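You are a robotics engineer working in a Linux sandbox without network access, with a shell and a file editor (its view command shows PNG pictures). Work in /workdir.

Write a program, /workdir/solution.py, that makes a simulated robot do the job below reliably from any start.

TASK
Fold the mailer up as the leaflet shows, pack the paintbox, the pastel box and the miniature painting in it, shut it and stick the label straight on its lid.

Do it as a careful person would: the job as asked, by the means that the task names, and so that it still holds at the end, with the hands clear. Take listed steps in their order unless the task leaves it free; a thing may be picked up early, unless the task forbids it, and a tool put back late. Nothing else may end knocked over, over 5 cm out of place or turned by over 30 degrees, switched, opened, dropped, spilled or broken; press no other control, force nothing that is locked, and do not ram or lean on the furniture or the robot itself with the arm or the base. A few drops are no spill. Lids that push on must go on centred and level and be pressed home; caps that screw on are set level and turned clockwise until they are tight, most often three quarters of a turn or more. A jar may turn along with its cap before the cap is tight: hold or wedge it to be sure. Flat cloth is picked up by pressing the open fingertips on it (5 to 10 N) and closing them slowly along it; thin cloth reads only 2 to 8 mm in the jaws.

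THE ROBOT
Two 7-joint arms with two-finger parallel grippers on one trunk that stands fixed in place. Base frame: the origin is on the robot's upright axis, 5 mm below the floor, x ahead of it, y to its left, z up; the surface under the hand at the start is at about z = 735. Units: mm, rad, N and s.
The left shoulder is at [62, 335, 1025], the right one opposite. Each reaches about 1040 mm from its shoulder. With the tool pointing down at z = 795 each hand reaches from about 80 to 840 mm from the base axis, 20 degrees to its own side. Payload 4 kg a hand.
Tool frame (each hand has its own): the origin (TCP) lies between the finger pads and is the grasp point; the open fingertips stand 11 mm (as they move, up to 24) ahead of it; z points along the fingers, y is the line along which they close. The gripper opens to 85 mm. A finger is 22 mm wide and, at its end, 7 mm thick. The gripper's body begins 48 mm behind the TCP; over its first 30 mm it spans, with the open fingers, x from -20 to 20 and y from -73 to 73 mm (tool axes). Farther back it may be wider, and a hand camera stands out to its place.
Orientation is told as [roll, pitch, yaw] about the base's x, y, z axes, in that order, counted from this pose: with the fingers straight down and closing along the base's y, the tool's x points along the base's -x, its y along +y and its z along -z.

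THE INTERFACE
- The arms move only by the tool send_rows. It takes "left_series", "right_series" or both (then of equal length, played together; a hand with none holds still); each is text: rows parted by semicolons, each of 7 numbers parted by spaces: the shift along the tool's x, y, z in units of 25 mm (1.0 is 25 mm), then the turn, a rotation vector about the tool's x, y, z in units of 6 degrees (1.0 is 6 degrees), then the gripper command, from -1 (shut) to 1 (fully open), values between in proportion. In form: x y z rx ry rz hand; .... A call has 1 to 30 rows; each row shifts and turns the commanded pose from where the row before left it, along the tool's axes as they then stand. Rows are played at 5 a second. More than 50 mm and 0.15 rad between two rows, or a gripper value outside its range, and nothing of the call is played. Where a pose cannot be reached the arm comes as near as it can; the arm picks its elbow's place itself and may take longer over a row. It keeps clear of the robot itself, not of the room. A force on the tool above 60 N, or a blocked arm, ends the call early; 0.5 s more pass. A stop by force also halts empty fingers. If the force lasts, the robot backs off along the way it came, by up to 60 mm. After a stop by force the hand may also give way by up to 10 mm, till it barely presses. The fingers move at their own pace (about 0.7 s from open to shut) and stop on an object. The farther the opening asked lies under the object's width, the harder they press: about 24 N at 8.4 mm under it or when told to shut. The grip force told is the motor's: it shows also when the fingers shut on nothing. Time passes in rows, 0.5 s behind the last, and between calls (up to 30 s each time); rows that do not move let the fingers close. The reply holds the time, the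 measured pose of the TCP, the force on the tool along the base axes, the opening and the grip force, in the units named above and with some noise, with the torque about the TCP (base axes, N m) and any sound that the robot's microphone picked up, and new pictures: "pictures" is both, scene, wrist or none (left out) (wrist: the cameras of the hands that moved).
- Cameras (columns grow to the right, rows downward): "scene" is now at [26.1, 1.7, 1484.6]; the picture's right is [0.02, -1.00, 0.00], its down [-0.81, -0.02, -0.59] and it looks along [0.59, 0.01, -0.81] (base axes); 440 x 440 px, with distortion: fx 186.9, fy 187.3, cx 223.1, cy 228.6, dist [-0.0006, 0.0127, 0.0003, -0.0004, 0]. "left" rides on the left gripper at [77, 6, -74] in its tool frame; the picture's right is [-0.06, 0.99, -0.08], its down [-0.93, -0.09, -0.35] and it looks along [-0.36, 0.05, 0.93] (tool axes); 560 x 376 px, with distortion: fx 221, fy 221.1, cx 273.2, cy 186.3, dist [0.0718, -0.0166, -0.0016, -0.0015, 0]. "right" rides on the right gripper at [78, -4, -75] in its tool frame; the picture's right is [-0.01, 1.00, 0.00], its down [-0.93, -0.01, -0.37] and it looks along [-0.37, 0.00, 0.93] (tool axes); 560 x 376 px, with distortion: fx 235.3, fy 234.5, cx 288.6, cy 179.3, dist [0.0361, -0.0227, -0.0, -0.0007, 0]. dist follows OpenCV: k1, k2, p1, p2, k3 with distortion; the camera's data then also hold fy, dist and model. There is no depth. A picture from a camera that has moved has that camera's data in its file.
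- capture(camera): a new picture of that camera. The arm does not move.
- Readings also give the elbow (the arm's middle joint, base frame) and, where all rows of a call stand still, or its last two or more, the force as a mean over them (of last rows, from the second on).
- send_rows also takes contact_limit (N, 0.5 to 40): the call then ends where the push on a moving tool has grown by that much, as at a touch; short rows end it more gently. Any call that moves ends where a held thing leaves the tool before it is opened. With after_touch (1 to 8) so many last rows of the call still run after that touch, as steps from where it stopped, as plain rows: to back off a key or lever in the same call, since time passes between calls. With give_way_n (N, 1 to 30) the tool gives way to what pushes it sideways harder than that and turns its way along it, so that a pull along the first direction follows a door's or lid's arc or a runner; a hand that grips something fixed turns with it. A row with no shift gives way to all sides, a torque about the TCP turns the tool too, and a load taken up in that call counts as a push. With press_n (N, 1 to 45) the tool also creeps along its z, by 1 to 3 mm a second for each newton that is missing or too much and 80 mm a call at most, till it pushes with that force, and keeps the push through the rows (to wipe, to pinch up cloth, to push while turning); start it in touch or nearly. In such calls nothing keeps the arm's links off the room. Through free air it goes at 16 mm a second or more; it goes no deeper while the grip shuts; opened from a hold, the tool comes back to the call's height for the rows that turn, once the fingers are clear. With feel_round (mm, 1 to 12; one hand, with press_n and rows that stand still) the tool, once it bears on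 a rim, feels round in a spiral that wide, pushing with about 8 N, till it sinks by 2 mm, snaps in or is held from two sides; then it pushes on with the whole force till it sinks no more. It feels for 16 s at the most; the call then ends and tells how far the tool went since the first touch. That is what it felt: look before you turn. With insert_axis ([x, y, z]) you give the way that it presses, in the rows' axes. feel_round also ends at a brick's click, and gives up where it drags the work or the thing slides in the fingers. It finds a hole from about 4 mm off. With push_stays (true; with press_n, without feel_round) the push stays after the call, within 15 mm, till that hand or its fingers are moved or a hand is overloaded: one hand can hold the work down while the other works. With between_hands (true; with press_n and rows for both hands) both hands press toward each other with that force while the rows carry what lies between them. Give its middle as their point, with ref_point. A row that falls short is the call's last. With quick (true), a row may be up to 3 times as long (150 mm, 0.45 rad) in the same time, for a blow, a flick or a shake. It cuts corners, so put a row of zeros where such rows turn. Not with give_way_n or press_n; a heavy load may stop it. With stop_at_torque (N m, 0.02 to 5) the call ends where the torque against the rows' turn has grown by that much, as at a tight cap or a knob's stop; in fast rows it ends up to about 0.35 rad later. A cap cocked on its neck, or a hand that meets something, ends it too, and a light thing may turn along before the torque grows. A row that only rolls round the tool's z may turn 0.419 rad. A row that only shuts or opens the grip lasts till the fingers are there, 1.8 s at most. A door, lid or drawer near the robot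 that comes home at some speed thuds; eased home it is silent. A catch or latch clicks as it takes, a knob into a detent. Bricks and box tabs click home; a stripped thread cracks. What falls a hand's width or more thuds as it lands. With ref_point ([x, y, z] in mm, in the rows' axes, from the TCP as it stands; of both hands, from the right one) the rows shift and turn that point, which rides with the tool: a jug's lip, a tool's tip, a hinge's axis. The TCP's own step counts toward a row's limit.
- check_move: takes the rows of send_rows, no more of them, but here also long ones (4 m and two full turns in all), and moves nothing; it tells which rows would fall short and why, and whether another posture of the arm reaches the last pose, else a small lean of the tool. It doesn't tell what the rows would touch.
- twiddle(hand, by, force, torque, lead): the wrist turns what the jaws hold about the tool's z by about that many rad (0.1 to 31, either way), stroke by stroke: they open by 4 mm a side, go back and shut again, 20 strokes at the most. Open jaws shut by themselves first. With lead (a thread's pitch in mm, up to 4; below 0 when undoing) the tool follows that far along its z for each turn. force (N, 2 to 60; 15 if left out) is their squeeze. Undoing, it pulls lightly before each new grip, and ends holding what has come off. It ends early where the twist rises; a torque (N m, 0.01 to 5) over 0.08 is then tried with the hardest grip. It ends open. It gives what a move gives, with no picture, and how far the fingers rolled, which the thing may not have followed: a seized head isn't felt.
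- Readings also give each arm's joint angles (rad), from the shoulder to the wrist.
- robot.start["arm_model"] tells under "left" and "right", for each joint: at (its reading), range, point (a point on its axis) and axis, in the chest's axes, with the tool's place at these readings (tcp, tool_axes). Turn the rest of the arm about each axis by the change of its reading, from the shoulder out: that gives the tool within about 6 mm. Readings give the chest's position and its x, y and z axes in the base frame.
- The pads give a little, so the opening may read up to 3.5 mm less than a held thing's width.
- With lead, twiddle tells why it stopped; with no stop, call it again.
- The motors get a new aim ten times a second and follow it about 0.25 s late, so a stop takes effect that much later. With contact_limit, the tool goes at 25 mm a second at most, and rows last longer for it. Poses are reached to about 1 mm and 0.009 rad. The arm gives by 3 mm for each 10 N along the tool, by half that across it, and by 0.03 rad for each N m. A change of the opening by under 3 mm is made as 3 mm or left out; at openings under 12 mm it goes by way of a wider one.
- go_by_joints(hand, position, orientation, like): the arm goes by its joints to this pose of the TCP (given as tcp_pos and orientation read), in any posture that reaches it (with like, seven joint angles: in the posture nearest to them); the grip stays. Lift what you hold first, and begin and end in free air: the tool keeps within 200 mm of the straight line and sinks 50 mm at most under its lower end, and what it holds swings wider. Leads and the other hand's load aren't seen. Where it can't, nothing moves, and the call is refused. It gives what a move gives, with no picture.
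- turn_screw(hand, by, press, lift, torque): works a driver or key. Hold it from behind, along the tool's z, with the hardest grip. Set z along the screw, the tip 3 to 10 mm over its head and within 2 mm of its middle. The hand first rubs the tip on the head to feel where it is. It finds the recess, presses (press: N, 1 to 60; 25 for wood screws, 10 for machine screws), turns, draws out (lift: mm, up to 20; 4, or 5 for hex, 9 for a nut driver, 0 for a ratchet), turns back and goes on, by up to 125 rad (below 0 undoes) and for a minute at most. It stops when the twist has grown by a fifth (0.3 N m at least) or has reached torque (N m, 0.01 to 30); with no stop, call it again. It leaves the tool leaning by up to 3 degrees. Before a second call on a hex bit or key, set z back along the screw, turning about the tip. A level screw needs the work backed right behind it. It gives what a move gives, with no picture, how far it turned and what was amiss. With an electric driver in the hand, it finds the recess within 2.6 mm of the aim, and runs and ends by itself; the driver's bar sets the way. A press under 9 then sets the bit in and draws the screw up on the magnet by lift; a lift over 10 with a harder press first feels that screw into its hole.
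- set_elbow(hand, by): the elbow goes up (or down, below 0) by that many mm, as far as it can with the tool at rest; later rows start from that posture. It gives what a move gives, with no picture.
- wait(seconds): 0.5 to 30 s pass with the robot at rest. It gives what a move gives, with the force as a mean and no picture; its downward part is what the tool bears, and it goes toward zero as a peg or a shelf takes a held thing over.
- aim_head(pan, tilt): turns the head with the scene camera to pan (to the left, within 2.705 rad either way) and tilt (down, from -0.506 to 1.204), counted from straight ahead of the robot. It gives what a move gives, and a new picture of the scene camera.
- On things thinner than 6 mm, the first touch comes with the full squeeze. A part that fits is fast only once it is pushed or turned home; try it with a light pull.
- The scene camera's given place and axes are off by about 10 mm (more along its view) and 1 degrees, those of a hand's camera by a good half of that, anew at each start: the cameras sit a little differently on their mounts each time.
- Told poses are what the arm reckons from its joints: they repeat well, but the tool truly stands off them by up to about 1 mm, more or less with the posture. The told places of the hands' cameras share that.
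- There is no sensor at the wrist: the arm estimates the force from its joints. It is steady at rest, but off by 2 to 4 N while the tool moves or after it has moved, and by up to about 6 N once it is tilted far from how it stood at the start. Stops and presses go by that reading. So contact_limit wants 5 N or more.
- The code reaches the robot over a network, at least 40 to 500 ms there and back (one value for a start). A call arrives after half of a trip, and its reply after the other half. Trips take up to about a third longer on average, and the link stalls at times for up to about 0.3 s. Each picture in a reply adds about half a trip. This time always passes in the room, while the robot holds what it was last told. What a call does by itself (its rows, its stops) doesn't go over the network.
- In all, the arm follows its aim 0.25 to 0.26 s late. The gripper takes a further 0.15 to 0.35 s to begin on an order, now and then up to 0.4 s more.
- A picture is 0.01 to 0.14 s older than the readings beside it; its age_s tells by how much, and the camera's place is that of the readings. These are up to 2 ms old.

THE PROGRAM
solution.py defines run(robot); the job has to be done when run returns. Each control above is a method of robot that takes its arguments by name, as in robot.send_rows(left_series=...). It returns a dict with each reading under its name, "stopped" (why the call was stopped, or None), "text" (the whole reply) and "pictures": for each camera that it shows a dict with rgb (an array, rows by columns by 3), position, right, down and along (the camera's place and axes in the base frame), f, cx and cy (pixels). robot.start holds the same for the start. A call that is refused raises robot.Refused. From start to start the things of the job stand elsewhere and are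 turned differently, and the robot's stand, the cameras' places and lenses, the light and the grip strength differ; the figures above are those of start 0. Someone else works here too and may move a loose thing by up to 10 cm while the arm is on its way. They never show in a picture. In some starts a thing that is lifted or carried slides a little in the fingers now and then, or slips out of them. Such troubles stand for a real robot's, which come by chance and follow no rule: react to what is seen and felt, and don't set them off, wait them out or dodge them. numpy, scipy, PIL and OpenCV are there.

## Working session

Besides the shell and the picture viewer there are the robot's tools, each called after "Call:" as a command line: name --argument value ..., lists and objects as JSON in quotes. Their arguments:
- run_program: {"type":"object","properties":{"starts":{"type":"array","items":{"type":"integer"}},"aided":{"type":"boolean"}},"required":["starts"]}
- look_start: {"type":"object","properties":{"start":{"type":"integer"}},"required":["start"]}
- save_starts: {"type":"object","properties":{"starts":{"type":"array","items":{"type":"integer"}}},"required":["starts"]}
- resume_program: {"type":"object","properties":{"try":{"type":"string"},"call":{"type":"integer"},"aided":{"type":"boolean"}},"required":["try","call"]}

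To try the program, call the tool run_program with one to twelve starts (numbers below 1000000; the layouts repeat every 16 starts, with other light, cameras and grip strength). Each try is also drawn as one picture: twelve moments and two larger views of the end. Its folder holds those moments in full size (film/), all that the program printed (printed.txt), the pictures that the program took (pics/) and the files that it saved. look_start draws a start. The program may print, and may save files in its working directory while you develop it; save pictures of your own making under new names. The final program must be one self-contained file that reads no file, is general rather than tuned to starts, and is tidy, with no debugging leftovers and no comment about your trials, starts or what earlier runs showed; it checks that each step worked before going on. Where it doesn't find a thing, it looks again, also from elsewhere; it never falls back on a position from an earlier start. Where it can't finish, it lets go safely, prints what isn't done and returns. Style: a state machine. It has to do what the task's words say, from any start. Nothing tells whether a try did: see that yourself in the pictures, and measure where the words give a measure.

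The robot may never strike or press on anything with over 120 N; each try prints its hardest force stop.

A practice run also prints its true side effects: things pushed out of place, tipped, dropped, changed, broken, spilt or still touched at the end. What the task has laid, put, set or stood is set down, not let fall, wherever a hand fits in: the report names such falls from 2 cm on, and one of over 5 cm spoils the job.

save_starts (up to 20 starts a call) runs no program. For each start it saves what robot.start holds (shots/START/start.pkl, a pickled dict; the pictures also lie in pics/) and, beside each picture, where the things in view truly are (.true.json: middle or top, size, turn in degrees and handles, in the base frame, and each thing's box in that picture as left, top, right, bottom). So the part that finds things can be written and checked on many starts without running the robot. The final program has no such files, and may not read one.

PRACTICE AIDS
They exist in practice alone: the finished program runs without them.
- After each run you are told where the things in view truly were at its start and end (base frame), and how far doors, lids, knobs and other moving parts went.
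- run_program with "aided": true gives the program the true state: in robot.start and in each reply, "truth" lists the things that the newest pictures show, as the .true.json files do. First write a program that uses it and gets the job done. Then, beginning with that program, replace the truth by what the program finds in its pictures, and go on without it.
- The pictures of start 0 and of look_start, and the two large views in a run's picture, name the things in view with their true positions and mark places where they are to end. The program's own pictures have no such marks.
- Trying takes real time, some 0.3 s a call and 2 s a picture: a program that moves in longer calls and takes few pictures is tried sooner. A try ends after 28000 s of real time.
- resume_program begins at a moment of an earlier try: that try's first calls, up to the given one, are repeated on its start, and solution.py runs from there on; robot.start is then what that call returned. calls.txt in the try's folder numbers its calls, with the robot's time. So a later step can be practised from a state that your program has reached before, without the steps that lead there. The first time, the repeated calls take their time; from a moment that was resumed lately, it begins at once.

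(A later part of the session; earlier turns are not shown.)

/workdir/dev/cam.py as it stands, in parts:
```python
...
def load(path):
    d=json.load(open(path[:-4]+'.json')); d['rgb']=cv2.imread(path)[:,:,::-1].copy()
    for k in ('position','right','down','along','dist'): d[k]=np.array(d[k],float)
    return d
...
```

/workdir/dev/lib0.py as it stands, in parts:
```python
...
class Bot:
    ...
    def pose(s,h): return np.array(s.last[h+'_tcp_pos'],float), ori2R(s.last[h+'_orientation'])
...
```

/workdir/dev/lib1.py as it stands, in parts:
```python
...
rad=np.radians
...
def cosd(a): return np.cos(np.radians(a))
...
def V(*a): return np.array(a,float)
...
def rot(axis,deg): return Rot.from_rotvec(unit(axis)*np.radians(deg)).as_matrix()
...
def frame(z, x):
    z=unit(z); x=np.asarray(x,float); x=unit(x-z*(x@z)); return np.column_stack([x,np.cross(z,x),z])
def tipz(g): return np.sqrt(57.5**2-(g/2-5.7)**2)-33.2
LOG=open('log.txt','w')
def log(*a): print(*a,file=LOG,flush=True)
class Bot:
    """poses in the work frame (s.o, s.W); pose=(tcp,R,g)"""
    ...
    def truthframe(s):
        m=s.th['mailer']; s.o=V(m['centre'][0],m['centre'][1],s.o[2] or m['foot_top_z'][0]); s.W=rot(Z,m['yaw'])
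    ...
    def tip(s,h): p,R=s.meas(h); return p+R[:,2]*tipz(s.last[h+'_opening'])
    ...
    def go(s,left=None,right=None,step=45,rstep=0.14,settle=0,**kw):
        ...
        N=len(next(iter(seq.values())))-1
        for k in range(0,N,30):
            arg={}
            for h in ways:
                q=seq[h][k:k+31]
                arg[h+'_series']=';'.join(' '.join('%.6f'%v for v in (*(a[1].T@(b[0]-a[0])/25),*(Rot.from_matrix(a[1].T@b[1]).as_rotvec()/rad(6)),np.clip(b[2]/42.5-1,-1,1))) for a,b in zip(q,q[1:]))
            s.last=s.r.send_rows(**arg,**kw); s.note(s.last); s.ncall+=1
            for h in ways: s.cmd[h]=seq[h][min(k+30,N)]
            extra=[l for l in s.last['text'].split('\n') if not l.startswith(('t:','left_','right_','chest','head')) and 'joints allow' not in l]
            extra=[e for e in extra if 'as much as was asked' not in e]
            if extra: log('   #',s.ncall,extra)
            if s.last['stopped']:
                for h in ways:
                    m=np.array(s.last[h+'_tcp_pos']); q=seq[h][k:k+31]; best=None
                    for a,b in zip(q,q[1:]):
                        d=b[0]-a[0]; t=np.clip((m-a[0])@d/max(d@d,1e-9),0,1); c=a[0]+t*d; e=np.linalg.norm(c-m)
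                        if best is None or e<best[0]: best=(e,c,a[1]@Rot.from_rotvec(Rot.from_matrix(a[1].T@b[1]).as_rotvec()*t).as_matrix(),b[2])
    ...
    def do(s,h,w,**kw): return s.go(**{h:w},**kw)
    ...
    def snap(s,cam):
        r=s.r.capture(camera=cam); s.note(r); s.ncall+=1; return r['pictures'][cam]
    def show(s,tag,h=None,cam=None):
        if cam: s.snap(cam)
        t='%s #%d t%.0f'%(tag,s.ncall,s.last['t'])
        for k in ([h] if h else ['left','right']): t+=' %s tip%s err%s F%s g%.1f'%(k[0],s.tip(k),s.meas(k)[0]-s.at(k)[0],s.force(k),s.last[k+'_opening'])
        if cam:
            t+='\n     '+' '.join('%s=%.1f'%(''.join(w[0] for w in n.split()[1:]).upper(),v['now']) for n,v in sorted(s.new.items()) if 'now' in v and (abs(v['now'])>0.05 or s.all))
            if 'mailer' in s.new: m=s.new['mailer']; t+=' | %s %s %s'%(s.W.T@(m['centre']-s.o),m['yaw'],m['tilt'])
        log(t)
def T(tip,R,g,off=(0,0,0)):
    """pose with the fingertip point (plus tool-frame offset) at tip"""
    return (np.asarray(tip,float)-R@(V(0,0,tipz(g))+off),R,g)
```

```bash
cd /workdir && cat solution.py | sed -n '/^def run/,$p' ; ls runs; ls pics | head -80; cat dev/cam.py dev/mont.py
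```

```text
def run(robot):
    b=Bot(robot); b.o[2]=727.7; b.truthframe()
    R2=frame(-Z,-X); g=44; F=V(11,0,0)
    def P(a,L=50): return V(98+L*cosd(a)+1.5*sind(a),0,1.5+L*sind(a)-1.5*cosd(a))
    def rel():
        b.do('right',[T([150,0,45],R2,g,F),T([235,0,35],R2,g,F)],step=12,settle=2); b.show(' rel','right','right')
    robot.wait(seconds=20); b.show('wait20','right','right')
    for a,dw in ((90,0),(90,20),(110,0),(130,0),(150,0)):
        b.do('right',[T([150,0,45],R2,g,F)]+[T(P(q),R2,g,F) for q in range(90,a+1,10)],step=12,settle=2); b.show('a%d'%a,'right','right')
        if dw: robot.wait(seconds=dw)
        b.do('right',[T(P(q),R2,g,F) for q in range(a,89,-10)],step=12)
        rel()
    robot.wait(seconds=30); b.show('wait30','right','right')
    robot.wait(seconds=30); b.show('wait30','right','right')
002_start13
003_start13
004_start13
005_start13
006_start13
007_start13
008_start13
009_start13
010_start13
011_start13
012_start13
013_start13
014_start13
015_start13
016_start13
a.png
all_scene.png
b.png
c.png
d.png
import numpy as np, cv2, json
def load(path):
    d=json.load(open(path[:-4]+'.json')); d['rgb']=cv2.imread(path)[:,:,::-1].copy()
    for k in ('position','right','down','along','dist'): d[k]=np.array(d[k],float)
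    return d
def project(c,P):
    d=np.asarray(P,float)-c['position']; z=d@c['along']; x=(d@c['right'])/z; y=(d@c['down'])/z
    k1,k2,p1,p2,k3=c['dist']; r=x*x+y*y; g=1+k1*r+k2*r*r+k3*r**3
    u=c['f']*(x*g+2*p1*x*y+p2*(r+2*x*x))+c['cx']; v=c['fy']*(y*g+p1*(r+2*y*y)+2*p2*x*y)+c['cy']
    bad=(z<=1)|(r>3.2)
    return np.stack([np.where(bad,-999,u),np.where(bad,-999,v)],-1)
def rect(c,o,ex,ey,xr,yr,s):
    X,Y=np.meshgrid(np.arange(xr[0],xr[1],1/s),np.arange(yr[1],yr[0],-1/s))
    uv=project(c,np.array(o)+X[...,None]*np.array(ex)+Y[...,None]*np.array(ey)).astype(np.float32)
    return cv2.remap(c['rgb'],uv[...,0],uv[...,1],cv2.INTER_CUBIC)
import sys,cv2,numpy as np
# mont.py out scale cols [-r] files
out,sc,cols=sys.argv[1],float(sys.argv[2]),int(sys.argv[3]); fs=sys.argv[4:]
rot='-r' in fs; fs=[f for f in fs if f!='-r']
ims=[]
for f in fs:
    im=cv2.imread(f)
    if 'scene' in f or 'film' in f: im=im[60:436] if im.shape[0]==440 else im
    elif rot: im=im[::-1,::-1]
    im=cv2.resize(im,None,fx=sc,fy=sc,interpolation=cv2.INTER_CUBIC if sc>1 else cv2.INTER_AREA)
    cv2.putText(im,f.split('/')[-1][:-4],(4,16),0,0.5,(0,255,255),1); ims.append(im)
H=max(i.shape[0] for i in ims);W=max(i.shape[1] for i in ims)
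rows=(len(ims)+cols-1)//cols
g=np.zeros((rows*H,cols*W,3),np.uint8)
for k,i in enumerate(ims): g[k//cols*H:k//cols*H+i.shape[0],k%cols*W:k%cols*W+i.shape[1]]=i
cv2.imwrite(out,g)
```

View /workdir/start0/pics/000_scene.png

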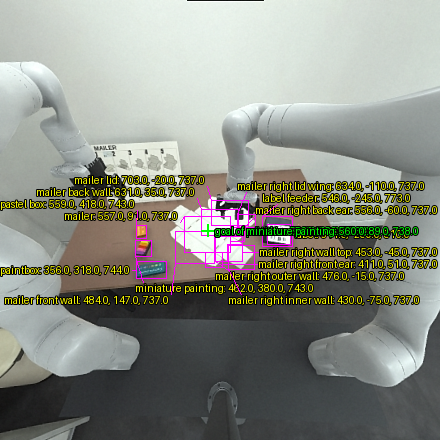

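View /workdir/pics/a.png

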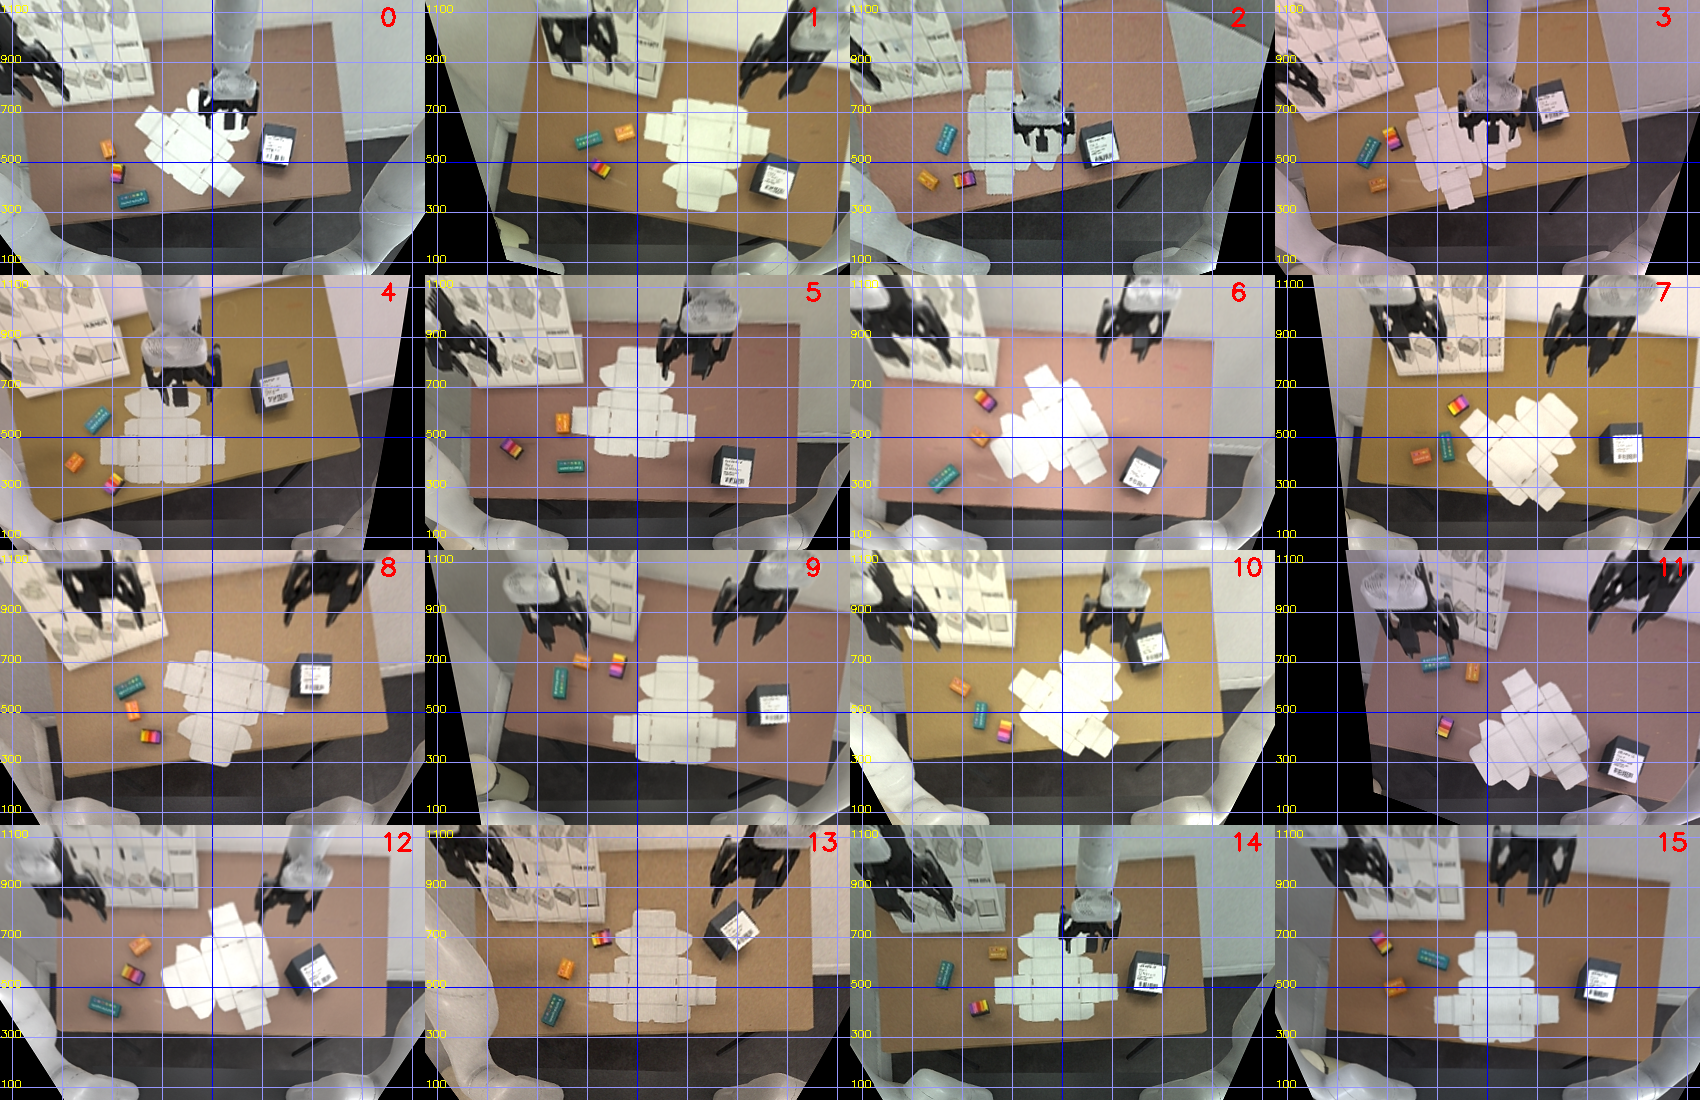

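```bash
cd /workdir && cat t3.py; python3 -c "
import json
d=json.load(open('shots/13/pics/000_scene.true.json'))
for t in (d if isinstance(d,list) else d.get('things',d)): print(t)
" | cut -c1-420; python3 -c "
import pickle
d=pickle.load(open('shots/13/start.pkl','rb'))
print(d.keys()); print(d['arm_model'])
"
```

```text
import sys,json; sys.path.insert(0,'dev')
from cam import *
ims=[]
for s_ in range(16):
    c=load(f'shots/{s_}/pics/000_scene.png'); z=json.load(open(f'shots/{s_}/pics/000_scene.true.json'))['things'][0]['foot_top_z'][0]
    s=0.25
    im=rect(c,[0,0,z],[0,-1,0],[1,0,0],(-850,850),(50,1150),s).copy()
    for x in range(-800,850,200): cv2.line(im,(int((x+850)*s),0),(int((x+850)*s),im.shape[0]),(0,0,255) if x==0 else (150,150,255),1)
    for y in range(100,1150,200):
        cv2.line(im,(0,int((1150-y)*s)),(im.shape[1],int((1150-y)*s)),(0,0,255) if y==500 else (150,150,255),1); cv2.putText(im,str(y),(0,int((1150-y)*s)),0,0.35,(255,255,0))
    cv2.putText(im,str(s_),(380,25),0,0.8,(255,0,0),2)
    ims.append(im)
cv2.imwrite('pics/a.png',np.vstack([np.hstack(ims[i:i+4]) for i in range(0,16,4)])[:,:,::-1])
{'name': 'mailer', 'centre': [481.0, -44.0, 729.0], 'size': [196.0, 115.0, 3.0], 'yaw': -90.0, 'tilt': 0, 'foot_top_z': [728.0, 731.0], 'box': [221, 219, 267, 244]}
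{'name': 'paintbox', 'centre': [386.0, 335.0, 735.0], 'size': [115.0, 48.0, 15.0], 'yaw': 157.0, 'tilt': 0, 'foot_top_z': [728.0, 743.0], 'box': [139, 231, 166, 259]}
{'name': 'mailer inside', 'top': [485.0, -44.0, 731.0], 'size': [152.0, 88.0], 'yaw': -90.0}
{'name': 'pastel box', 'centre': [543.0, 290.0, 736.0], 'size': [65.0, 45.0, 16.0], 'yaw': 163.0, 'tilt': 0, 'foot_top_z': [728.0, 744.0], 'box': [164, 207, 180, 222]}
{'name': 'miniature painting', 'centre': [665.0, 156.0, 735.0], 'size': [72.0, 48.0, 15.0], 'yaw': -76.0, 'tilt': 0, 'foot_top_z': [728.0, 743.0], 'box': [197, 191, 212, 202]}
{'name': 'label', 'centre': [646.0, -337.0, 803.0], 'size': [100.0, 95.0, 0.0], 'yaw': -49.0, 'tilt': 0, 'foot_top_z': [802.0, 804.0], 'box': [296, 184, 327, 207]}
{'name': 'leaflet', 'centre': [825.0, 358.0, 860.0], 'size': [420.0, 193.0, 265.0], 'yaw': -90.0, 'tilt': 0, 'foot_top_z': [728.0, 993.0], 'box': [120, 117, 211, 187]}
{'name': 'mailer right wall top', 'centre': [481.0, -215.0, 729.0], 'moves': 'turns', 'axis': [-1.0, 0.0, 0.0], 'pivot': [481.0, -212.0, 729.0], 'now': 0.0, 'shut_open': [90.0, 0.0], 'box': [281, 223, 285, 245]}
{'name': 'mailer right outer wall', 'centre': [481.0, -177.0, 729.0], 'moves': 'turns', 'axis': [-1.0, 0.0, 0.0], 'pivot': [481.0, -142.0, 729.0], 'now': -0.0, 'shut_open': [90.0, 0.0], 'box': [266, 221, 285, 246]}
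{'name': 'mailer right inner wall', 'centre': [481.0, -253.0, 729.0], 'handles': [[481.0, -280.0, 729.0]], 'moves': 'turns', 'axis': [-1.0, 0.0, 0.0], 'pivot': [481.0, -219.0, 729.0], 'now': 0.0, 'shut_open': [90.0, 0.0], 'box': [283, 223, 303, 245]}
{'name': 'mailer right back ear', 'centre': [572.0, -164.0, 729.0], 'handles': [[568.0, -184.0, 729.0]], 'moves': 'turns', 'axis': [-1.0, 0.0, 0.0], 'pivot': [574.0, -138.0, 729.0], 'now': 0.0, 'shut_open': [90.0, 0.0], 'box': [264, 210, 277, 221]}
{'name': 'mailer right front ear', 'centre': [390.0, -164.0, 729.0], 'handles': [[394.0, -184.0, 729.0]], 'moves': 'turns', 'axis': [-1.0, 0.0, 0.0], 'pivot': [388.0, -139.0, 729.0], 'now': -0.0, 'shut_open': [90.0, 0.0], 'box': [267, 245, 281, 259]}
{'name': 'label feeder', 'centre': [673.0, -314.0, 765.0], 'size': [120.0, 118.0, 75.0], 'yaw': -49.0, 'tilt': 0, 'foot_top_z': [728.0, 803.0], 'box': [283, 178, 323, 213]}
{'name': 'mailer left inner wall', 'centre': [481.0, 166.0, 729.0], 'handles': [[480.0, 193.0, 729.0]], 'moves': 'turns', 'axis': [1.0, 0.0, 0.0], 'pivot': [481.0, 131.0, 729.0], 'now': 0.0, 'shut_open': [90.0, 0.0], 'box': [187, 218, 206, 240]}
{'name': 'mailer right lid wing', 'centre': [664.0, -156.0, 729.0], 'handles': [[675.0, -183.0, 729.0]], 'moves': 'turns', 'axis': [-1.0, 0.0, 0.0], 'pivot': [663.0, -130.0, 729.0], 'now': 0.0, 'shut_open': [90.0, 0.0], 'box': [262, 193, 275, 209]}
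{'name': 'mailer back wall', 'centre': [574.0, -43.0, 729.0], 'moves': 'turns', 'axis': [0.0, -1.0, 0.0], 'pivot': [538.0, -44.0, 729.0], 'now': -0.0, 'shut_open': [90.0, 0.0], 'box': [223, 208, 265, 221]}
dict_keys(['stopped', 'text', 't', 'left_tcp_pos', 'left_orientation', 'left_force', 'left_wrist_torque', 'left_opening', 'left_gripper_force', 'left_joint angles', 'left_elbow', 'right_tcp_pos', 'right_orientation', 'right_force', 'right_wrist_torque', 'right_opening', 'right_gripper_force', 'right_joint angles', 'right_elbow', 'chest position', 'chest axes', 'head pan, tilt', 'pictures', 'arm_model'])
{'left': {'at': [0.46775, 0.74875, 1.12102, 1.33692, -0.66654, 1.45194, -2.52724], 'range': [[-3.05433, 3.05433], [-2.19911, 2.19911], [-3.05433, 3.05433], [0.03491, 2.53073], [-3.05433, 3.05433], [-2.04204, 2.04204], [-3.05433, 3.05433]], 'point': [[60.0, 330.0, -128.4], [62.4, 334.8, 0.0], [193.1, 275.9, 154.1], [323.5, 207.0, 304.3], [495.3, 321.7, 275.8], [581.4, 382.1, 263.3], [581.7, 381.8, 95.8]], 'axis': [[0.0, 0.0, -1.0], [0.4508, 0.8926, 0.0], [0.6076, -0.3069, 0.7326], [-0.3929, 0.6854, 0.613], [0.8122, 0.5712, -0.1181], [-0.5754, 0.8179, -0.0012], [0.0011, -0.0007, -1.0]], 'slides': [False, False, False, False, False, False, False], 'tcp': [581.8, 381.7, -46.2], 'tool_axes': [[-1.0, 0.0014, -0.0011], [0.0014, 1.0, -0.0007], [0.0011, -0.0007, -1.0]]}, 'right': {'at': [-0.34994, 0.57596, -1.05575, 1.42349, 0.50021, 1.42628, 2.43596], 'range': [[-3.05433, 3.05433], [-2.19911, 2.19911], [-3.05433, 3.05433], [0.03491, 2.53073], [-3.05433, 3.05433], [-2.04204, 2.04204], [-3.05433, 3.05433]], 'point': [[60.0, -330.0, -128.4], [58.2, -335.1, 0.0], [163.6, -380.3, 176.4], [268.0, -415.1, 355.9], [421.8, -276.9, 329.3], [501.6, -208.8, 314.2], [501.8, -208.6, 146.7]],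 'axis': [[0.0, 0.0, 1.0], [0.3428, 0.9394, 0.0], [-0.5117, 0.1867, -0.8386], [-0.5168, 0.7129, 0.4741], [-0.754, -0.6412, 0.1423], [-0.6479, 0.7617, -0.0008], [-0.0018, -0.0005, 1.0]], 'slides': [False, False, False, False, False, False, False], 'tcp': [502.1, -208.5, 4.7], 'tool_axes': [[-1.0, 0.0007, -0.0018], [0.0007, 1.0, 0.0005], [0.0018, 0.0005, -1.0]]}}
```

```bash
cd /workdir && sed -n '/^def T(/,$p' runs/015_start13/solution.py | tail -n +4; cat runs/015_start13/log.txt | sed -z 's/\n     / /g' | cut -c1-220; python3 - <<'E'
import json
for s in range(16):
    d={t['name']:t for c in ('scene','left','right') for t in json.load(open(f'shots/{s}/pics/000_{c}.true.json'))['things']}
    print(s,*['%s %s %d'%(k[:4],[int(v) for v in d[k]['centre'][:2]],d[k]['yaw']) for k in ('mailer','label feeder','leaflet','paintbox','pastel box','miniature painting') if k in d], d['mailer']['foot_top_z'][0])
E
```

```text
def run(robot):
    b=Bot(robot); b.truthframe()
    Rd=frame(-Z,-Y)
    Rl=rot(Y,-45)@Rd
    H=V(-5,0,0)
    R2=frame(-Z,-X); sg=np.sign(R2[1,1])
    b.go(left=T(H+60*Z,Rl,0),right=[T([265,0,160],R2,0),T([265,0,60],R2,0)])
    b.go(left=T(H+15*Z,Rl,0),right=[T([265,0,10],R2,0)])
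    b.do('right',T([265,0,-6],R2,0),step=2,contact_limit=5); b.show('touch','right')
    b.o[2]+=b.tip('right')[2]
    b.do('left',T(H-5*Z,Rl,0),step=2,contact_limit=5); b.by('left',V(0,0,-15),settle=2); b.show('hold','left')
    g,pre=44,3.5
    A=V(11,(g/2+2)*sg,0); B=V(11,-(g/2+2)*sg,0)
    def RR(yaw,roll,pitch): return rot(Y,pitch)@rot(Z,yaw)@rot(X,roll)@R2
    b.do('right',T([255,10,10],RR(10,-1,-2),g,A),settle=3)
    def edge(a,L): return V(98+L*cosd(a),10,L*sind(a)-0.5)
    L=145.5-pre
    b.do('right',[T(edge(0,150),RR(10,-1,-2),g,A),T(edge(0,L),RR(10,-1,-2),g,A)],step=5,settle=2); b.show('push','right')
    for a,yw,ro in ((4,10,9),(8,10,20),(8,0,20)):
        b.do('right',T(edge(a,L),RR(yw,ro,0),g,A),step=5,settle=2); b.show('a%d'%a,'right','right')
        if a>4 and b.th['mailer right outer wall']['now']+b.th['mailer right inner wall']['now']<1.5: return
    p,R,_=b.at('right'); PB=p+R@(V(0,0,tipz(g))+B); log(PB)
    b.do('right',T(PB,RR(-8,20,0),g,B),step=5,settle=2); b.show('B','right','right')
    b.do('right',T(PB+V(-2,0,3),RR(-8,0,12),g,B),step=5,settle=2); b.show('B2','right','right')
    F=V(11,0,0)
    for p,pi in (([232,0,13],30),([215,0,18],45),([190,0,22],45),([170,0,30],35),([150,0,40],15),([130,0,45],0)):
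        b.do('right',T(p,RR(0,0,pi),g,F),step=5,settle=2); b.show('in','right','right')
    for p,pi in (([140,0,40],0),([160,0,35],0),([190,0,30],0),([230,0,30],0)):
        b.do('right',T(p,RR(0,0,pi),g,F),step=5,settle=2); b.show('out','right','right')
touch #3 t8 r tip[264.7  -0.2  -0.3] err[-0.3 -0.2  0. ] F[-0.2 -1.2  1.1] g0.0
hold #5 t11 l tip[-3.5  0.9  7. ] err[ 1.3  0.9 15. ] F[-4.1 -7.  26.1] g0.0
push #7 t15 r tip[259.  -11.7   1.2] err[ 3.8 -0.1  0.8] F[ 5.4 -2.9  3.4] g43.9
a4 #9 t17 r tip[258.1 -11.9   6.4] err[ 3.4 -0.5  0.8] F[5.7 0.6 0.6] g43.9 RIW=2.9 ROW=1.1 RWT=3.1 | [1.  1.  1.3] -90.0 0
a8 #11 t19 r tip[256.6 -10.7  11.2] err[ 3.1 -0.4  0.1] F[ 5.5 -1.   1.3] g43.9 RIW=5.7 ROW=2.1 RWT=5.9 | [1.  1.  1.3] -90.0 0
a8 #13 t21 r tip[252.8 -13.1  10.6] err[ 3.  -0.5 -0.5] F[ 5.7 -0.5  1. ] g43.9 RIW=5.9 ROW=1.8 RWT=6.0 | [1.  1.  1.3] -90.0 0
[238.6 -35.1   2.8]
B #15 t23 r tip[256.  -15.1  10.8] err[ 3.4 -0.8 -0.2] F[6.2 0.4 0.4] g43.6 RIW=8.0 RWT=8.0 | [1.  1.  1.3] -90.0 0
B2 #17 t26 r tip[251.4 -15.2   3.1] err[ 0.7 -2.2  0.2] F[ 2.3 -3.7  2.2] g44.4 RIW=5.1 ROW=4.3 RWT=5.3 | [-1.   3.   1.3] -90.0 0
in #19 t28 r tip[241.2  -0.2   7.9] err[-0.4 -0.2  0.4] F[ 1.6 -1.9  1.6] g43.9 RIW=4.8 ROW=7.2 RWT=5.2 | [-1.   5.   1.3] -88.0 0
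in #21 t30 r tip[222.9  -0.6  10.7] err[ 0.2 -0.6  0.5] F[ 0.7 -1.9 -0.2] g43.9 RIW=6.1 ROW=10.3 RWT=6.6 | [-1.   5.   1.3] -88.0 0
in #23 t33 r tip[203.9  -0.9  16.3] err[ 5.9 -0.8  2. ] F[11.6 -5.9  5.2] g45.1 RIW=21.6 RWT=23.4 | [-1.   5.   1.3] -88.0 0
in #25 t36 r tip[179.5   0.2  24.3] err[0.5 0.1 0.7] F[ 1.6 -0.6 -0.3] g43.9 RIW=16.0 ROW=17.7 RWT=26.4 | [-4.   6.   1.3] -88.0 0
in #27 t39 r tip[160.6  -0.9  37.2] err[-0.  -0.9  0.1] F[ 1.8 -0.   1.5] g43.9 RIW=16.2 ROW=40.0 RWT=25.0 | [-4.   6.   1.3] -88.0 0
in #29 t42 r tip[141.2  -0.4  45.2] err[ 0.2 -0.4  0.2] F[ 1.3 -0.6  0.7] g43.9 RIW=13.2 ROW=63.6 RWT=20.5 | [-4.   6.   1.3] -88.0 0
out #31 t44 r tip[150.7  -0.8  39.9] err[-0.3 -0.8 -0.1] F[ 0.9 -0.9  1.4] g43.9 RIW=13.1 ROW=59.3 RWT=19.9 | [-4.   6.   1.3] -88.0 0
out #33 t46 r tip[170.7  -0.7  35.5] err[-0.3 -0.7  0.5] F[ 0.5 -0.8  0.2] g43.9 RIW=12.1 ROW=52.5 RWT=18.0 | [-4.   6.   1.3] -88.0 0
out #35 t50 r tip[201.2  -0.9  30.1] err[ 0.2 -0.9  0.1] F[ 0.4 -1.8  0.5] g43.9 RIW=10.2 ROW=40.8 RWT=15.2 | [-4.   6.   1.3] -88.0 0
out #37 t53 r tip[241.5  -0.3  30.6] err[ 0.4 -0.3  0.6] F[-1.4 -1.1  0.7] g43.9 RIW=8.1 ROW=29.6 RWT=11.9 | [-4.   6.   1.3] -88.0 0
0 mail [557, 91] -127 labe [546, -245] -100 pain [356, 318] 103 past [559, 418] 17 mini [462, 380] 172 735.0
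1 mail [604, -268] 83 labe [413, -507] -107 pain [571, 197] -72 past [598, 55] 107 mini [460, 154] 58 723.0
2 mail [590, 252] -180 labe [511, -134] -75 pain [557, 462] 157 past [395, 534] -127 mini [398, 388] -76 731.0
3 mail [561, 174] -163 pain [544, 476] 152 past [413, 433] 105 mini [598, 377] -157 722.0
4 mail [439, 205] -91 leaf [791, 553] -78 pain [556, 453] 136 past [394, 545] 140 mini [306, 395] 142 720.0
5 mail [535, 22] -95 leaf [791, 429] -88 pain [368, 270] 91 past [536, 298] -179 mini [442, 503] 52 737.0
6 mail [544, -17] 30 labe [344, -303] -116 pain [325, 456] 131 past [488, 319] 54 mini [631, 293] -132 721.0
7 mail [411, -88] -134 pain [462, 171] 9 past [421, 272] 104 mini [624, 126] -55 728.0
8 mail [593, -53] 77 labe [605, -366] -92 pain [591, 326] 116 past [499, 313] 12 mini [400, 242] -96 728.0
9 mail [438, -150] -93 pain [631, 302] -5 past [715, 213] -106 mini [696, 71] 165 731.0
10 mail [509, -21] -126 pain [496, 319] 173 past [610, 398] 58 mini [427, 216] 166 724.0
11 mail [428, -232] 30 pain [681, 187] -80 past [644, 45] -7 mini [436, 155] -22 740.0
12 mail [565, -97] 19 labe [527, -351] -59 pain [393, 423] 73 past [631, 289] 127 mini [520, 314] -115 723.0
13 mail [481, -44] -90 labe [673, -314] -49 leaf [825, 358] -90 pain [386, 335] 157 past [543, 290] 163 mini [665, 156] -76 728.0
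14 mail [499, 38] -89 labe [523, -304] -98 pain [554, 481] 165 past [639, 267] 90 mini [419, 342] 105 729.0
15 mail [397, -26] -89 leaf [837, 313] -89 pain [585, 221] -107 past [474, 366] -70 mini [643, 422] 37 726.0
```

```bash
cd /workdir
cat > dev/mk.sh <<'E'
#!/bin/bash
cd /workdir; cat dev/lib1.py dev/steps.py - > solution.py; python3 -c "import ast;ast.parse(open('solution.py').read())"
E
cat > dev/lg.sh <<'E'
#!/bin/bash
cd /workdir; for d in $(ls -d runs/*|tail -${1:-1}); do echo $d; cat $d/log.txt | sed -z 's/\n     / /g' | sed 's/  */ /g; s/\[ /[/g' | cut -c1-${2:-330}; done
E
chmod +x dev/*.sh
cat > dev/steps.py <<'E'
HAND={1:'right',-1:'left'}
def low(pose):
    p,R,g=pose
    return min((p+R@V(x,y,tipz(g)))[2] for x in (-11,11) for y in (-g/2-5.5,g/2+5.5))
def lift(pose,z): return (pose[0]+Z*z,pose[1],pose[2])
def onto(pose,z): return lift(pose,z-low(pose))
def shift(pose,d): return (pose[0]+d,pose[1],pose[2])
def walk(E,n,t,g,roll,pre=4,yaw=9,L=110,pitch=45):
    """E edge point of finger A; n inward; t from B to A"""
    Rb=frame(-Z,n); sg=np.sign(Rb[:,1]@t); w=g/2+2.7
    def RR(y,r,p): return rot(np.cross(n,Z),p)@rot(np.cross(t,n),y)@rot(np.cross(t,Z),r)@Rb
    def P(off,along,y,r,p,z,pre):
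        q=T(E+t*along,RR(y,r,p),g,off); h=z-low(q)
        return shift(q,Z*h+n*(pre+max(h-2,0)**2/2/L))
    A=V(11,w*sg,-2); B=V(11,-w*sg,-2-2*w*np.tan(rad(roll))); d=-2*w/cosd(roll)
    return dict(hover=P(A,0,yaw,-1,-2,40,-10),near=[P(A,0,yaw,-1,-2,6,-8)],
      push=[P(A,0,yaw,-1,-2,-0.7,-5),P(A,0,yaw,-1,-2,-0.7,pre)],
      roll=[P(A,0,yaw,roll*k/3,0,0.8,pre) for k in (1,2,3)],
      swap=[P(A,0,0,roll,0,0.8,pre),P(B,d,-yaw,roll,0,0.8,pre)],
      under=[P(B,d,-yaw,roll/2,2,0.8,pre),P(B,d,-yaw,0,6,0.8,pre),P(B,d,0,0,18,0.8,pre),P(B,d,0,0,32,0.8,pre),P(B,d,0,0,pitch,0.8,pre+2)])
def pinpose(s,xy,g,lean,roll,z):
    R=rot(X,-roll)@rot(Y,s*lean)@frame(-Z,-s*X)
    return onto(T(V(*xy,0),R,g,V(-11,0,0)),z)
def level(b,s,xy):
    R=frame(-Z,-s*X); h=HAND[s]
    b.do(h,[T(V(*xy,60),R,0),T(V(*xy,8),R,0)])
    b.do(h,T(V(*xy,-8),R,0),step=2,contact_limit=5); b.o[2]+=b.tip(h)[2]; log('origin',b.o,b.th['mailer']['yaw'])
    b.do(h,T(V(*xy,50),R,0))
def dowalk(b,h,w,cam=None):
    b.do(h,[w['hover']]+w['near'])
    for k in ('push','roll','swap','under'):
        b.do(h,w[k],step=4,rstep=0.07,settle=1); b.show(k,h,cam)
E
dev/mk.sh <<'E'
def run(robot):
    b=Bot(robot); b.truthframe()
    # drag 75 mm away
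    b.go(left=pinpose(-1,(-110,30),0,20,0,120),right=pinpose(1,(110,30),0,20,0,120))
    b.go(left=pinpose(-1,(-110,30),0,20,0,15),right=pinpose(1,(110,30),0,20,0,15))
    b.go(left=pinpose(-1,(-110,30),0,20,0,-2),right=pinpose(1,(110,30),0,20,0,-2),step=5,settle=2); b.show('press')
    b.go(left=pinpose(-1,(-110,115),0,20,0,-2),right=pinpose(1,(110,115),0,20,0,-2),step=15,settle=2); b.show('drag')
    b.go(left=pinpose(-1,(-110,115),0,20,0,60),right=pinpose(1,(110,115),0,20,0,60),step=15); b.show('up',None,'right')
    b.truthframe()
    level(b,1,(190,110))
    s=1; M,P=HAND[s],HAND[-s]
    b.do(P,[pinpose(-s,(-s*75,62),60,35,10,60),pinpose(-s,(-s*75,62),60,35,10,10)])
    b.do(P,pinpose(-s,(-s*75,62),60,35,10,-11),step=4,settle=2); b.show('pin',P)
    w=walk(V(s*30,-127.1,0),Y,-s*X,44,16)
    b.do(M,lift(w['hover'],30))
    dowalk(b,M,w,M)
    b.do(P,[pinpose(-s,(-s*75,62),60,35,r,-11) for r in (0,-10)],rstep=0.05,settle=2); b.show('rock',None,M)
    b.snap('scene')
E
```

```text
(no output)
```

Call:
run_program --starts '[15]' --aided true

```text
start 15: the program ran to its end; ended at 43 s after 24 calls; force stops 0; side effects: art box is still touched; art box front is still touched; picture: runs/017_start15/film.png
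truly, at the start (base frame, mm): mailer middle [397.0, -26.0, 728.0], turned -89.0 degrees; paintbox middle [585.0, 221.0, 734.0], turned -107.0 degrees; mailer inside top [401.0, -26.0, 729.0], turned -89.0 degrees; pastel box middle [474.0, 366.0, 734.0], turned -70.0 degrees; miniature painting middle [643.0, 422.0, 735.0], turned 37.0 degrees; label middle [447.0, -392.0, 801.0], turned -101.0 degrees; mailer left inner wall middle [394.0, 183.0, 728.0], turned to 0.0 degrees (shut 90.0, open 0.0); leaflet middle [837.0, 313.0, 859.0], turned -89.0 degrees; mailer left lid wing middle [579.0, 90.0, 728.0], turned to 0.0 degrees (shut 90.0, open 0.0); mailer left back ear middle [486.0, 96.0, 728.0], turned to 0.0 degrees (shut 90.0, open 0.0); mailer left wall top middle [394.0, 146.0, 728.0], turned to 0.0 degrees (shut 90.0, open 0.0); mailer back wall middle [490.0, -25.0, 728.0], turned to -0.0 degrees (shut 90.0, open 0.0); mailer right back ear middle [490.0, -145.0, 728.0], turned to 0.0 degrees (shut 90.0, open 0.0); mailer right outer wall middle [399.0, -160.0, 728.0], turned to -0.0 degrees (shut 90.0, open 0.0); mailer left outer wall middle [395.0, 107.0, 728.0], turned to -0.0 degrees (shut 90.0, open 0.0); mailer lid middle [581.0, -23.0, 728.0], turned to -0.0 degrees (shut 90.0, open 0.0)
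truly, at the end (base frame, mm): mailer middle [470.0, -21.0, 728.0], turned -87.0 degrees; paintbox middle [585.0, 221.0, 734.0], turned -107.0 degrees; mailer inside top [474.0, -21.0, 729.0], turned -87.0 degrees; pastel box middle [474.0, 366.0, 734.0], turned -70.0 degrees; miniature painting middle [643.0, 422.0, 735.0], turned 37.0 degrees; label middle [447.0, -392.0, 801.0], turned -101.0 degrees; mailer left back ear middle [556.0, 103.0, 728.0], turned to 0.0 degrees (shut 90.0, open 0.0); mailer front wall middle [378.0, -25.0, 728.0], turned to -0.0 degrees (shut 90.0, open 0.0); mailer right front ear middle [385.0, -146.0, 728.0], turned to 0.0 degrees (shut 90.0, open 0.0); mailer back wall middle [563.0, -17.0, 728.0], turned to 0.0 degrees (shut 90.0, open 0.0); mailer left outer wall middle [464.0, 112.0, 728.0], turned to 0.0 degrees (shut 90.0, open 0.0); mailer left wall top middle [463.0, 150.0, 728.0], turned to 0.1 degrees (shut 90.0, open 0.0); mailer left lid wing middle [649.0, 100.0, 728.0], turned to 0.0 degrees (shut 90.0, open 0.0); mailer lid middle [654.0, -13.0, 728.0], turned to -0.0 degrees (shut 90.0, open 0.0); mailer right outer wall middle [476.0, -155.0, 728.0], turned to 0.0 degrees (shut 90.0, open 0.0); mailer left inner wall middle [461.0, 188.0, 728.0], turned to 0.0 degrees (shut 90.0, open 0.0)
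truly, parts that move: mailer left inner wall turns from 90 (shut) to 0 (open) degrees: 0 at the start, 0 to 0 on the way, 0 at the end; mailer left lid wing turns from 90 (shut) to 0 (open) degrees: 0 at the start, 0 to 0 on the way, 0 at the end; mailer left back ear turns from 90 (shut) to 0 (open) degrees: 0 at the start, 0 to 0 on the way, 0 at the end; mailer left wall top turns from 90 (shut) to 0 (open) degrees: 0 at the start, 0 to 0.1 on the way, 0.1 at the end; mailer back wall turns from 90 (shut) to 0 (open) degrees: -0 at the start, -0 to -0 on the way, 0 at the end; mailer right back ear turns from 90 (shut) to 0 (open) degrees: 0 at the start, 0 to 0 on the way, 0 at the end; mailer right outer wall turns from 90 (shut) to 0 (open) degrees: -0 at the start, -0 to -0 on the way, 0 at the end; mailer left outer wall turns from 90 (shut) to 0 (open) degrees: -0 at the start, -0 to -0 on the way, 0 at the end
```

```bash
/workdir/dev/lg.sh
```

```text
runs/017_start15
press #3 t7 l tip[-100.4 30.1 6.2] err[-0.7 0.1 4.5] F[-0.2 -2.3 9.8] g0.0 r tip[99.2 30.5 6.2] err[-0.4 0.4 4.5] F[0.3 -1.8 11.3] g0.0
drag #4 t10 l tip[-99.8 113.6 6.2] err[-0.1 -1.4 4.5] F[0.4 -5.2 9.1] g0.0 r tip[99. 114.3 6.6] err[-0.7 -0.7 4.9] F[1.8 -4.7 9.9] g0.0
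up #6 t11 l tip[-100.8 115.5 63.9] err[-1. 0.5 0.2] F[-0.9 -0.7 -0.6] g0.0 r tip[99.4 115.1 64.2] err[-0.3 0.1 0.5] F[-1.2 -0.2 -0.6] g0.0 LWT=0.1 RWT=0.1 | [0.3 77. 2. ] -89.0 0
origin [474. -25. 726.1] -89.0
pin #11 t22 l tip[-66.9 67.6 8. ] err[-0.5 4.1 5.9] F[1.6 3. 9.2] g63.8
push #15 t29 r tip[51.8 -139.2 3.3] err[-0.8 -1.3 2.9] F[-1.4 -3.7 4.4] g44.5 LWT=0.1 | [-4.1 -7.9 1.9] -89.0 0
roll #17 t32 r tip[52.2 -138.3 9.7] err[0.9 -1.7 1.3] F[-0.1 -1.8 4.7] g44.1 LWT=0.1 | [-4.1 -7.9 1.9] -89.0 0
swap #19 t34 r tip[55.6 -136.9 9.8] err[0.2 0.4 1.4] F[-0. -0.3 4.1] g44.1 LWT=0.1 | [-4.1 -7.9 1.9] -89.0 0
under #21 t39 r tip[56.6 -114.7 10.5] err[-0.1 -0.3 2. ] F[-0.2 0.2 3.5] g43.7 LWT=0.1 | [-3.1 -4.9 1.9] -87.0 0
rock #23 t42 l tip[-65.2 57.4 7.1] err[1.2 -3.2 5.1] F[3.8 -6.9 7.9] g63.1 r tip[55.9 -113.4 10.5] err[-0.7 0.9 1.9] F[-1.1 2.3 2.5] g43.7 LWT=0.1 | [-4.1 -3.9 1.9] -87.0 0
```

```bash
cd /workdir
cat >> dev/steps.py <<'E'
def pinY(s,xy,lean,rock,z,cam=1):
    """closed finger, stiff along y; rock>0 leans to +y"""
    R=rot(X,-rock)@rot(Y,s*lean)@frame(-Z,cam*Y)
    return onto(T(V(*xy,0),R,0),z)
E
cat runs/017_start15/calls.txt | cut -c1-100 | head -12
dev/mk.sh <<'E'
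def run(robot):
    b=Bot(robot); b.o[2]=726.1; b.snap('right'); b.truthframe()
    s=1; M,P=HAND[s],HAND[-s]
    p=(-s*60,49)
    b.do(P,[pinY(-s,p,30,6,60),pinY(-s,p,30,6,10)])
    b.do(P,pinY(-s,p,30,6,-11),step=4,settle=2); b.show('pin',P,M)
    w=walk(V(s*20,-127.1,0),Y,s*X,44,16)
    b.do(M,lift(w['hover'],30))
    dowalk(b,M,w,M)
    b.do(P,[pinY(-s,p,30,r,-13) for r in (0,-6)],rstep=0.05,settle=2); b.show('rock',None,M)
    b.snap('scene')
E
```

```text
1 3.8 s send_rows
2 5.3 s send_rows
3 7.2 s send_rows
4 9.6 s send_rows
5 11.3 s send_rows
6 11.5 s capture
7 14.2 s send_rows
8 16.3 s send_rows
9 17.4 s send_rows
10 19.2 s send_rows
11 22.0 s send_rows
12 25.4 s send_rows
```

Call:
resume_program --try "017_start15" --call 9 --aided true

```text
start 15: the program ran to its end; ended at 45 s after 17 calls; force stops 0; side effects: art box is still touched; picture: runs/018_start15/film.png
truly, at the start (base frame, mm): mailer middle [397.0, -26.0, 728.0], turned -89.0 degrees; paintbox middle [585.0, 221.0, 734.0], turned -107.0 degrees; mailer inside top [401.0, -26.0, 729.0], turned -89.0 degrees; pastel box middle [474.0, 366.0, 734.0], turned -70.0 degrees; miniature painting middle [643.0, 422.0, 735.0], turned 37.0 degrees; label middle [447.0, -392.0, 801.0], turned -101.0 degrees; mailer left inner wall middle [394.0, 183.0, 728.0], turned to 0.0 degrees (shut 90.0, open 0.0); leaflet middle [837.0, 313.0, 859.0], turned -89.0 degrees; mailer left lid wing middle [579.0, 90.0, 728.0], turned to 0.0 degrees (shut 90.0, open 0.0); mailer left back ear middle [486.0, 96.0, 728.0], turned to 0.0 degrees (shut 90.0, open 0.0); mailer left wall top middle [394.0, 146.0, 728.0], turned to 0.0 degrees (shut 90.0, open 0.0); mailer back wall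 middle [490.0, -25.0, 728.0], turned to -0.0 degrees (shut 90.0, open 0.0); mailer right back ear middle [490.0, -145.0, 728.0], turned to 0.0 degrees (shut 90.0, open 0.0); mailer right outer wall middle [399.0, -160.0, 728.0], turned to -0.0 degrees (shut 90.0, open 0.0); mailer left outer wall middle [395.0, 107.0, 728.0], turned to -0.0 degrees (shut 90.0, open 0.0); mailer lid middle [581.0, -23.0, 728.0], turned to -0.0 degrees (shut 90.0, open 0.0)
truly, at the end (base frame, mm): mailer middle [487.0, -28.0, 728.0], turned -85.0 degrees; paintbox middle [585.0, 221.0, 734.0], turned -107.0 degrees; mailer inside top [491.0, -28.0, 729.0], turned -85.0 degrees; pastel box middle [474.0, 366.0, 734.0], turned -70.0 degrees; miniature painting middle [643.0, 422.0, 735.0], turned 37.0 degrees; label middle [447.0, -392.0, 801.0], turned -101.0 degrees; mailer front wall middle [395.0, -36.0, 728.0], turned to 0.0 degrees (shut 90.0, open 0.0); mailer left back ear middle [568.0, 99.0, 728.0], turned to 0.1 degrees (shut 90.0, open 0.0); mailer left outer wall middle [476.0, 105.0, 728.0], turned to 0.5 degrees (shut 90.0, open 0.0); mailer back wall middle [579.0, -21.0, 728.0], turned to 0.0 degrees (shut 90.0, open 0.0); mailer left wall top middle [473.0, 143.0, 728.0], turned to 0.1 degrees (shut 90.0, open 0.0); mailer left front ear middle [386.0, 84.0, 728.0], turned to -0.0 degrees (shut 90.0, open 0.0); mailer left lid wing middle [660.0, 99.0, 728.0], turned to 0.0 degrees (shut 90.0, open 0.0); mailer left inner wall middle [470.0, 180.0, 729.0], turned to 0.0 degrees (shut 90.0, open 0.0); mailer right front ear middle [406.0, -156.0, 728.0], turned to -0.0 degrees (shut 90.0, open 0.0); mailer lid middle [670.0, -13.0, 728.0], turned to -0.0 degrees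 (shut 90.0, open 0.0)
truly, parts that move: mailer left inner wall turns from 90 (shut) to 0 (open) degrees: 0 at the start, 0 to 0 on the way, 0 at the end; mailer left lid wing turns from 90 (shut) to 0 (open) degrees: 0 at the start, 0 to 0 on the way, 0 at the end; mailer left back ear turns from 90 (shut) to 0 (open) degrees: 0 at the start, 0 to 0.1 on the way, 0.1 at the end; mailer left wall top turns from 90 (shut) to 0 (open) degrees: 0 at the start, 0 to 0.1 on the way, 0.1 at the end; mailer back wall turns from 90 (shut) to 0 (open) degrees: -0 at the start, -0 to 4.1 on the way, 0 at the end; mailer right back ear turns from 90 (shut) to 0 (open) degrees: 0 at the start, 0 to 0 on the way, 0 at the end; mailer right outer wall turns from 90 (shut) to 0 (open) degrees: -0 at the start, -0 to -0 on the way, 0 at the end; mailer left outer wall turns from 90 (shut) to 0 (open) degrees: -0 at the start, -0 to 0.8 on the way, 0.5 at the end
```

```bash
/workdir/dev/lg.sh
```

```text
runs/018_start15
pin #4 t24 l tip[-59.7 49.1 4.4] err[0.1 -0. 11.4] F[-3.7 -4.9 19.8] g0.0 LWT=0.1 RWT=0.1 | [0. 0. 1.9] -89.0 0
push #8 t30 r tip[-2.5 -140.6 0.6] err[0.1 -2.6 0.4] F[-0.6 -5.2 4.5] g43.7 LWT=0.1 | [0. 2. 1.9] -89.0 0
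roll #10 t32 r tip[-1.2 -136.5 8.2] err[-0. 0.1 -0.2] F[-1.6 -0.1 -0.4] g43.7 FW=0.1 LOW=0.1 LWT=0.1 | [1.1 3. 1.9] -88.0 0
swap #12 t35 r tip[-4.7 -138.9 7.9] err[0.3 -1.3 -0.5] F[-0.3 -1.6 -0.2] g43.3 LWT=0.1 | [1.1 4. 1.9] -88.0 0
under #14 t41 r tip[-6.9 -118.9 8.1] err[-0.1 -4. -0.6] F[0.6 -6.3 1.5] g47.1 BW=4.1 FW=4.4 LBE=0.1 LOW=0.8 LWT=0.1 | [3.2 12.9 5.9] -86.0 4
rock #16 t44 l tip[-58.9 57. 4.5] err[0.9 7.5 13.4] F[-0.3 5. 19.5] g0.0 r tip[-6.8 -114.1 8.1] err[-0.1 0.5 -0.4] F[0.6 -2.3 0. ] g44.5 LBE=0.1 LOW=0.5 LWT=0.1 | [3.2 12.9 1.9] -85.0 0
```

```bash
cd /workdir && python3 - <<'E'
s=open('dev/lib1.py').read()
s=s.replace("""            extra=[l for l""","""            print(json.dumps({h:dict(c=s.cmd[h][0].tolist(),R=s.cmd[h][1].tolist(),**{k[len(h)+1:]:v for k,v in s.last.items() if k.startswith(h+'_')}) for h in s.cmd}),file=DATA,flush=True)
            extra=[l for l""",1)
s=s.replace("LOG=open('log.txt','w')","LOG=open('log.txt','w'); DATA=open('data.txt','w')")
open('dev/lib1.py','w').write(s)
E
dev/mk.sh <<'E'
def run(robot):
    b=Bot(robot); b.o[2]=726.1; b.snap('right'); b.truthframe()
    for xy,lean in (((200,110),0),((200,110),35),((190,-110),20),((140,-160),0)):
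        def both(z,d=(0,0),**kw):
            b.go(**{HAND[s]:shift(pinpose(s,(s*xy[0] if s>0 or xy[1]<0 else -280,xy[1] if s>0 or xy[1]<0 else 20),0,lean,0,z),V(*d,0)) for s in (-1,1)},**kw)
        both(40); both(5,settle=3); b.show('free')
        both(-10,step=4,settle=3); b.show('press')
        for d in ((4,0),(-4,0),(0,4),(0,-4)): both(-10,d,step=4,settle=3); b.show(str(d))
        both(40,step=15)
E
```

```text
(no output)
```

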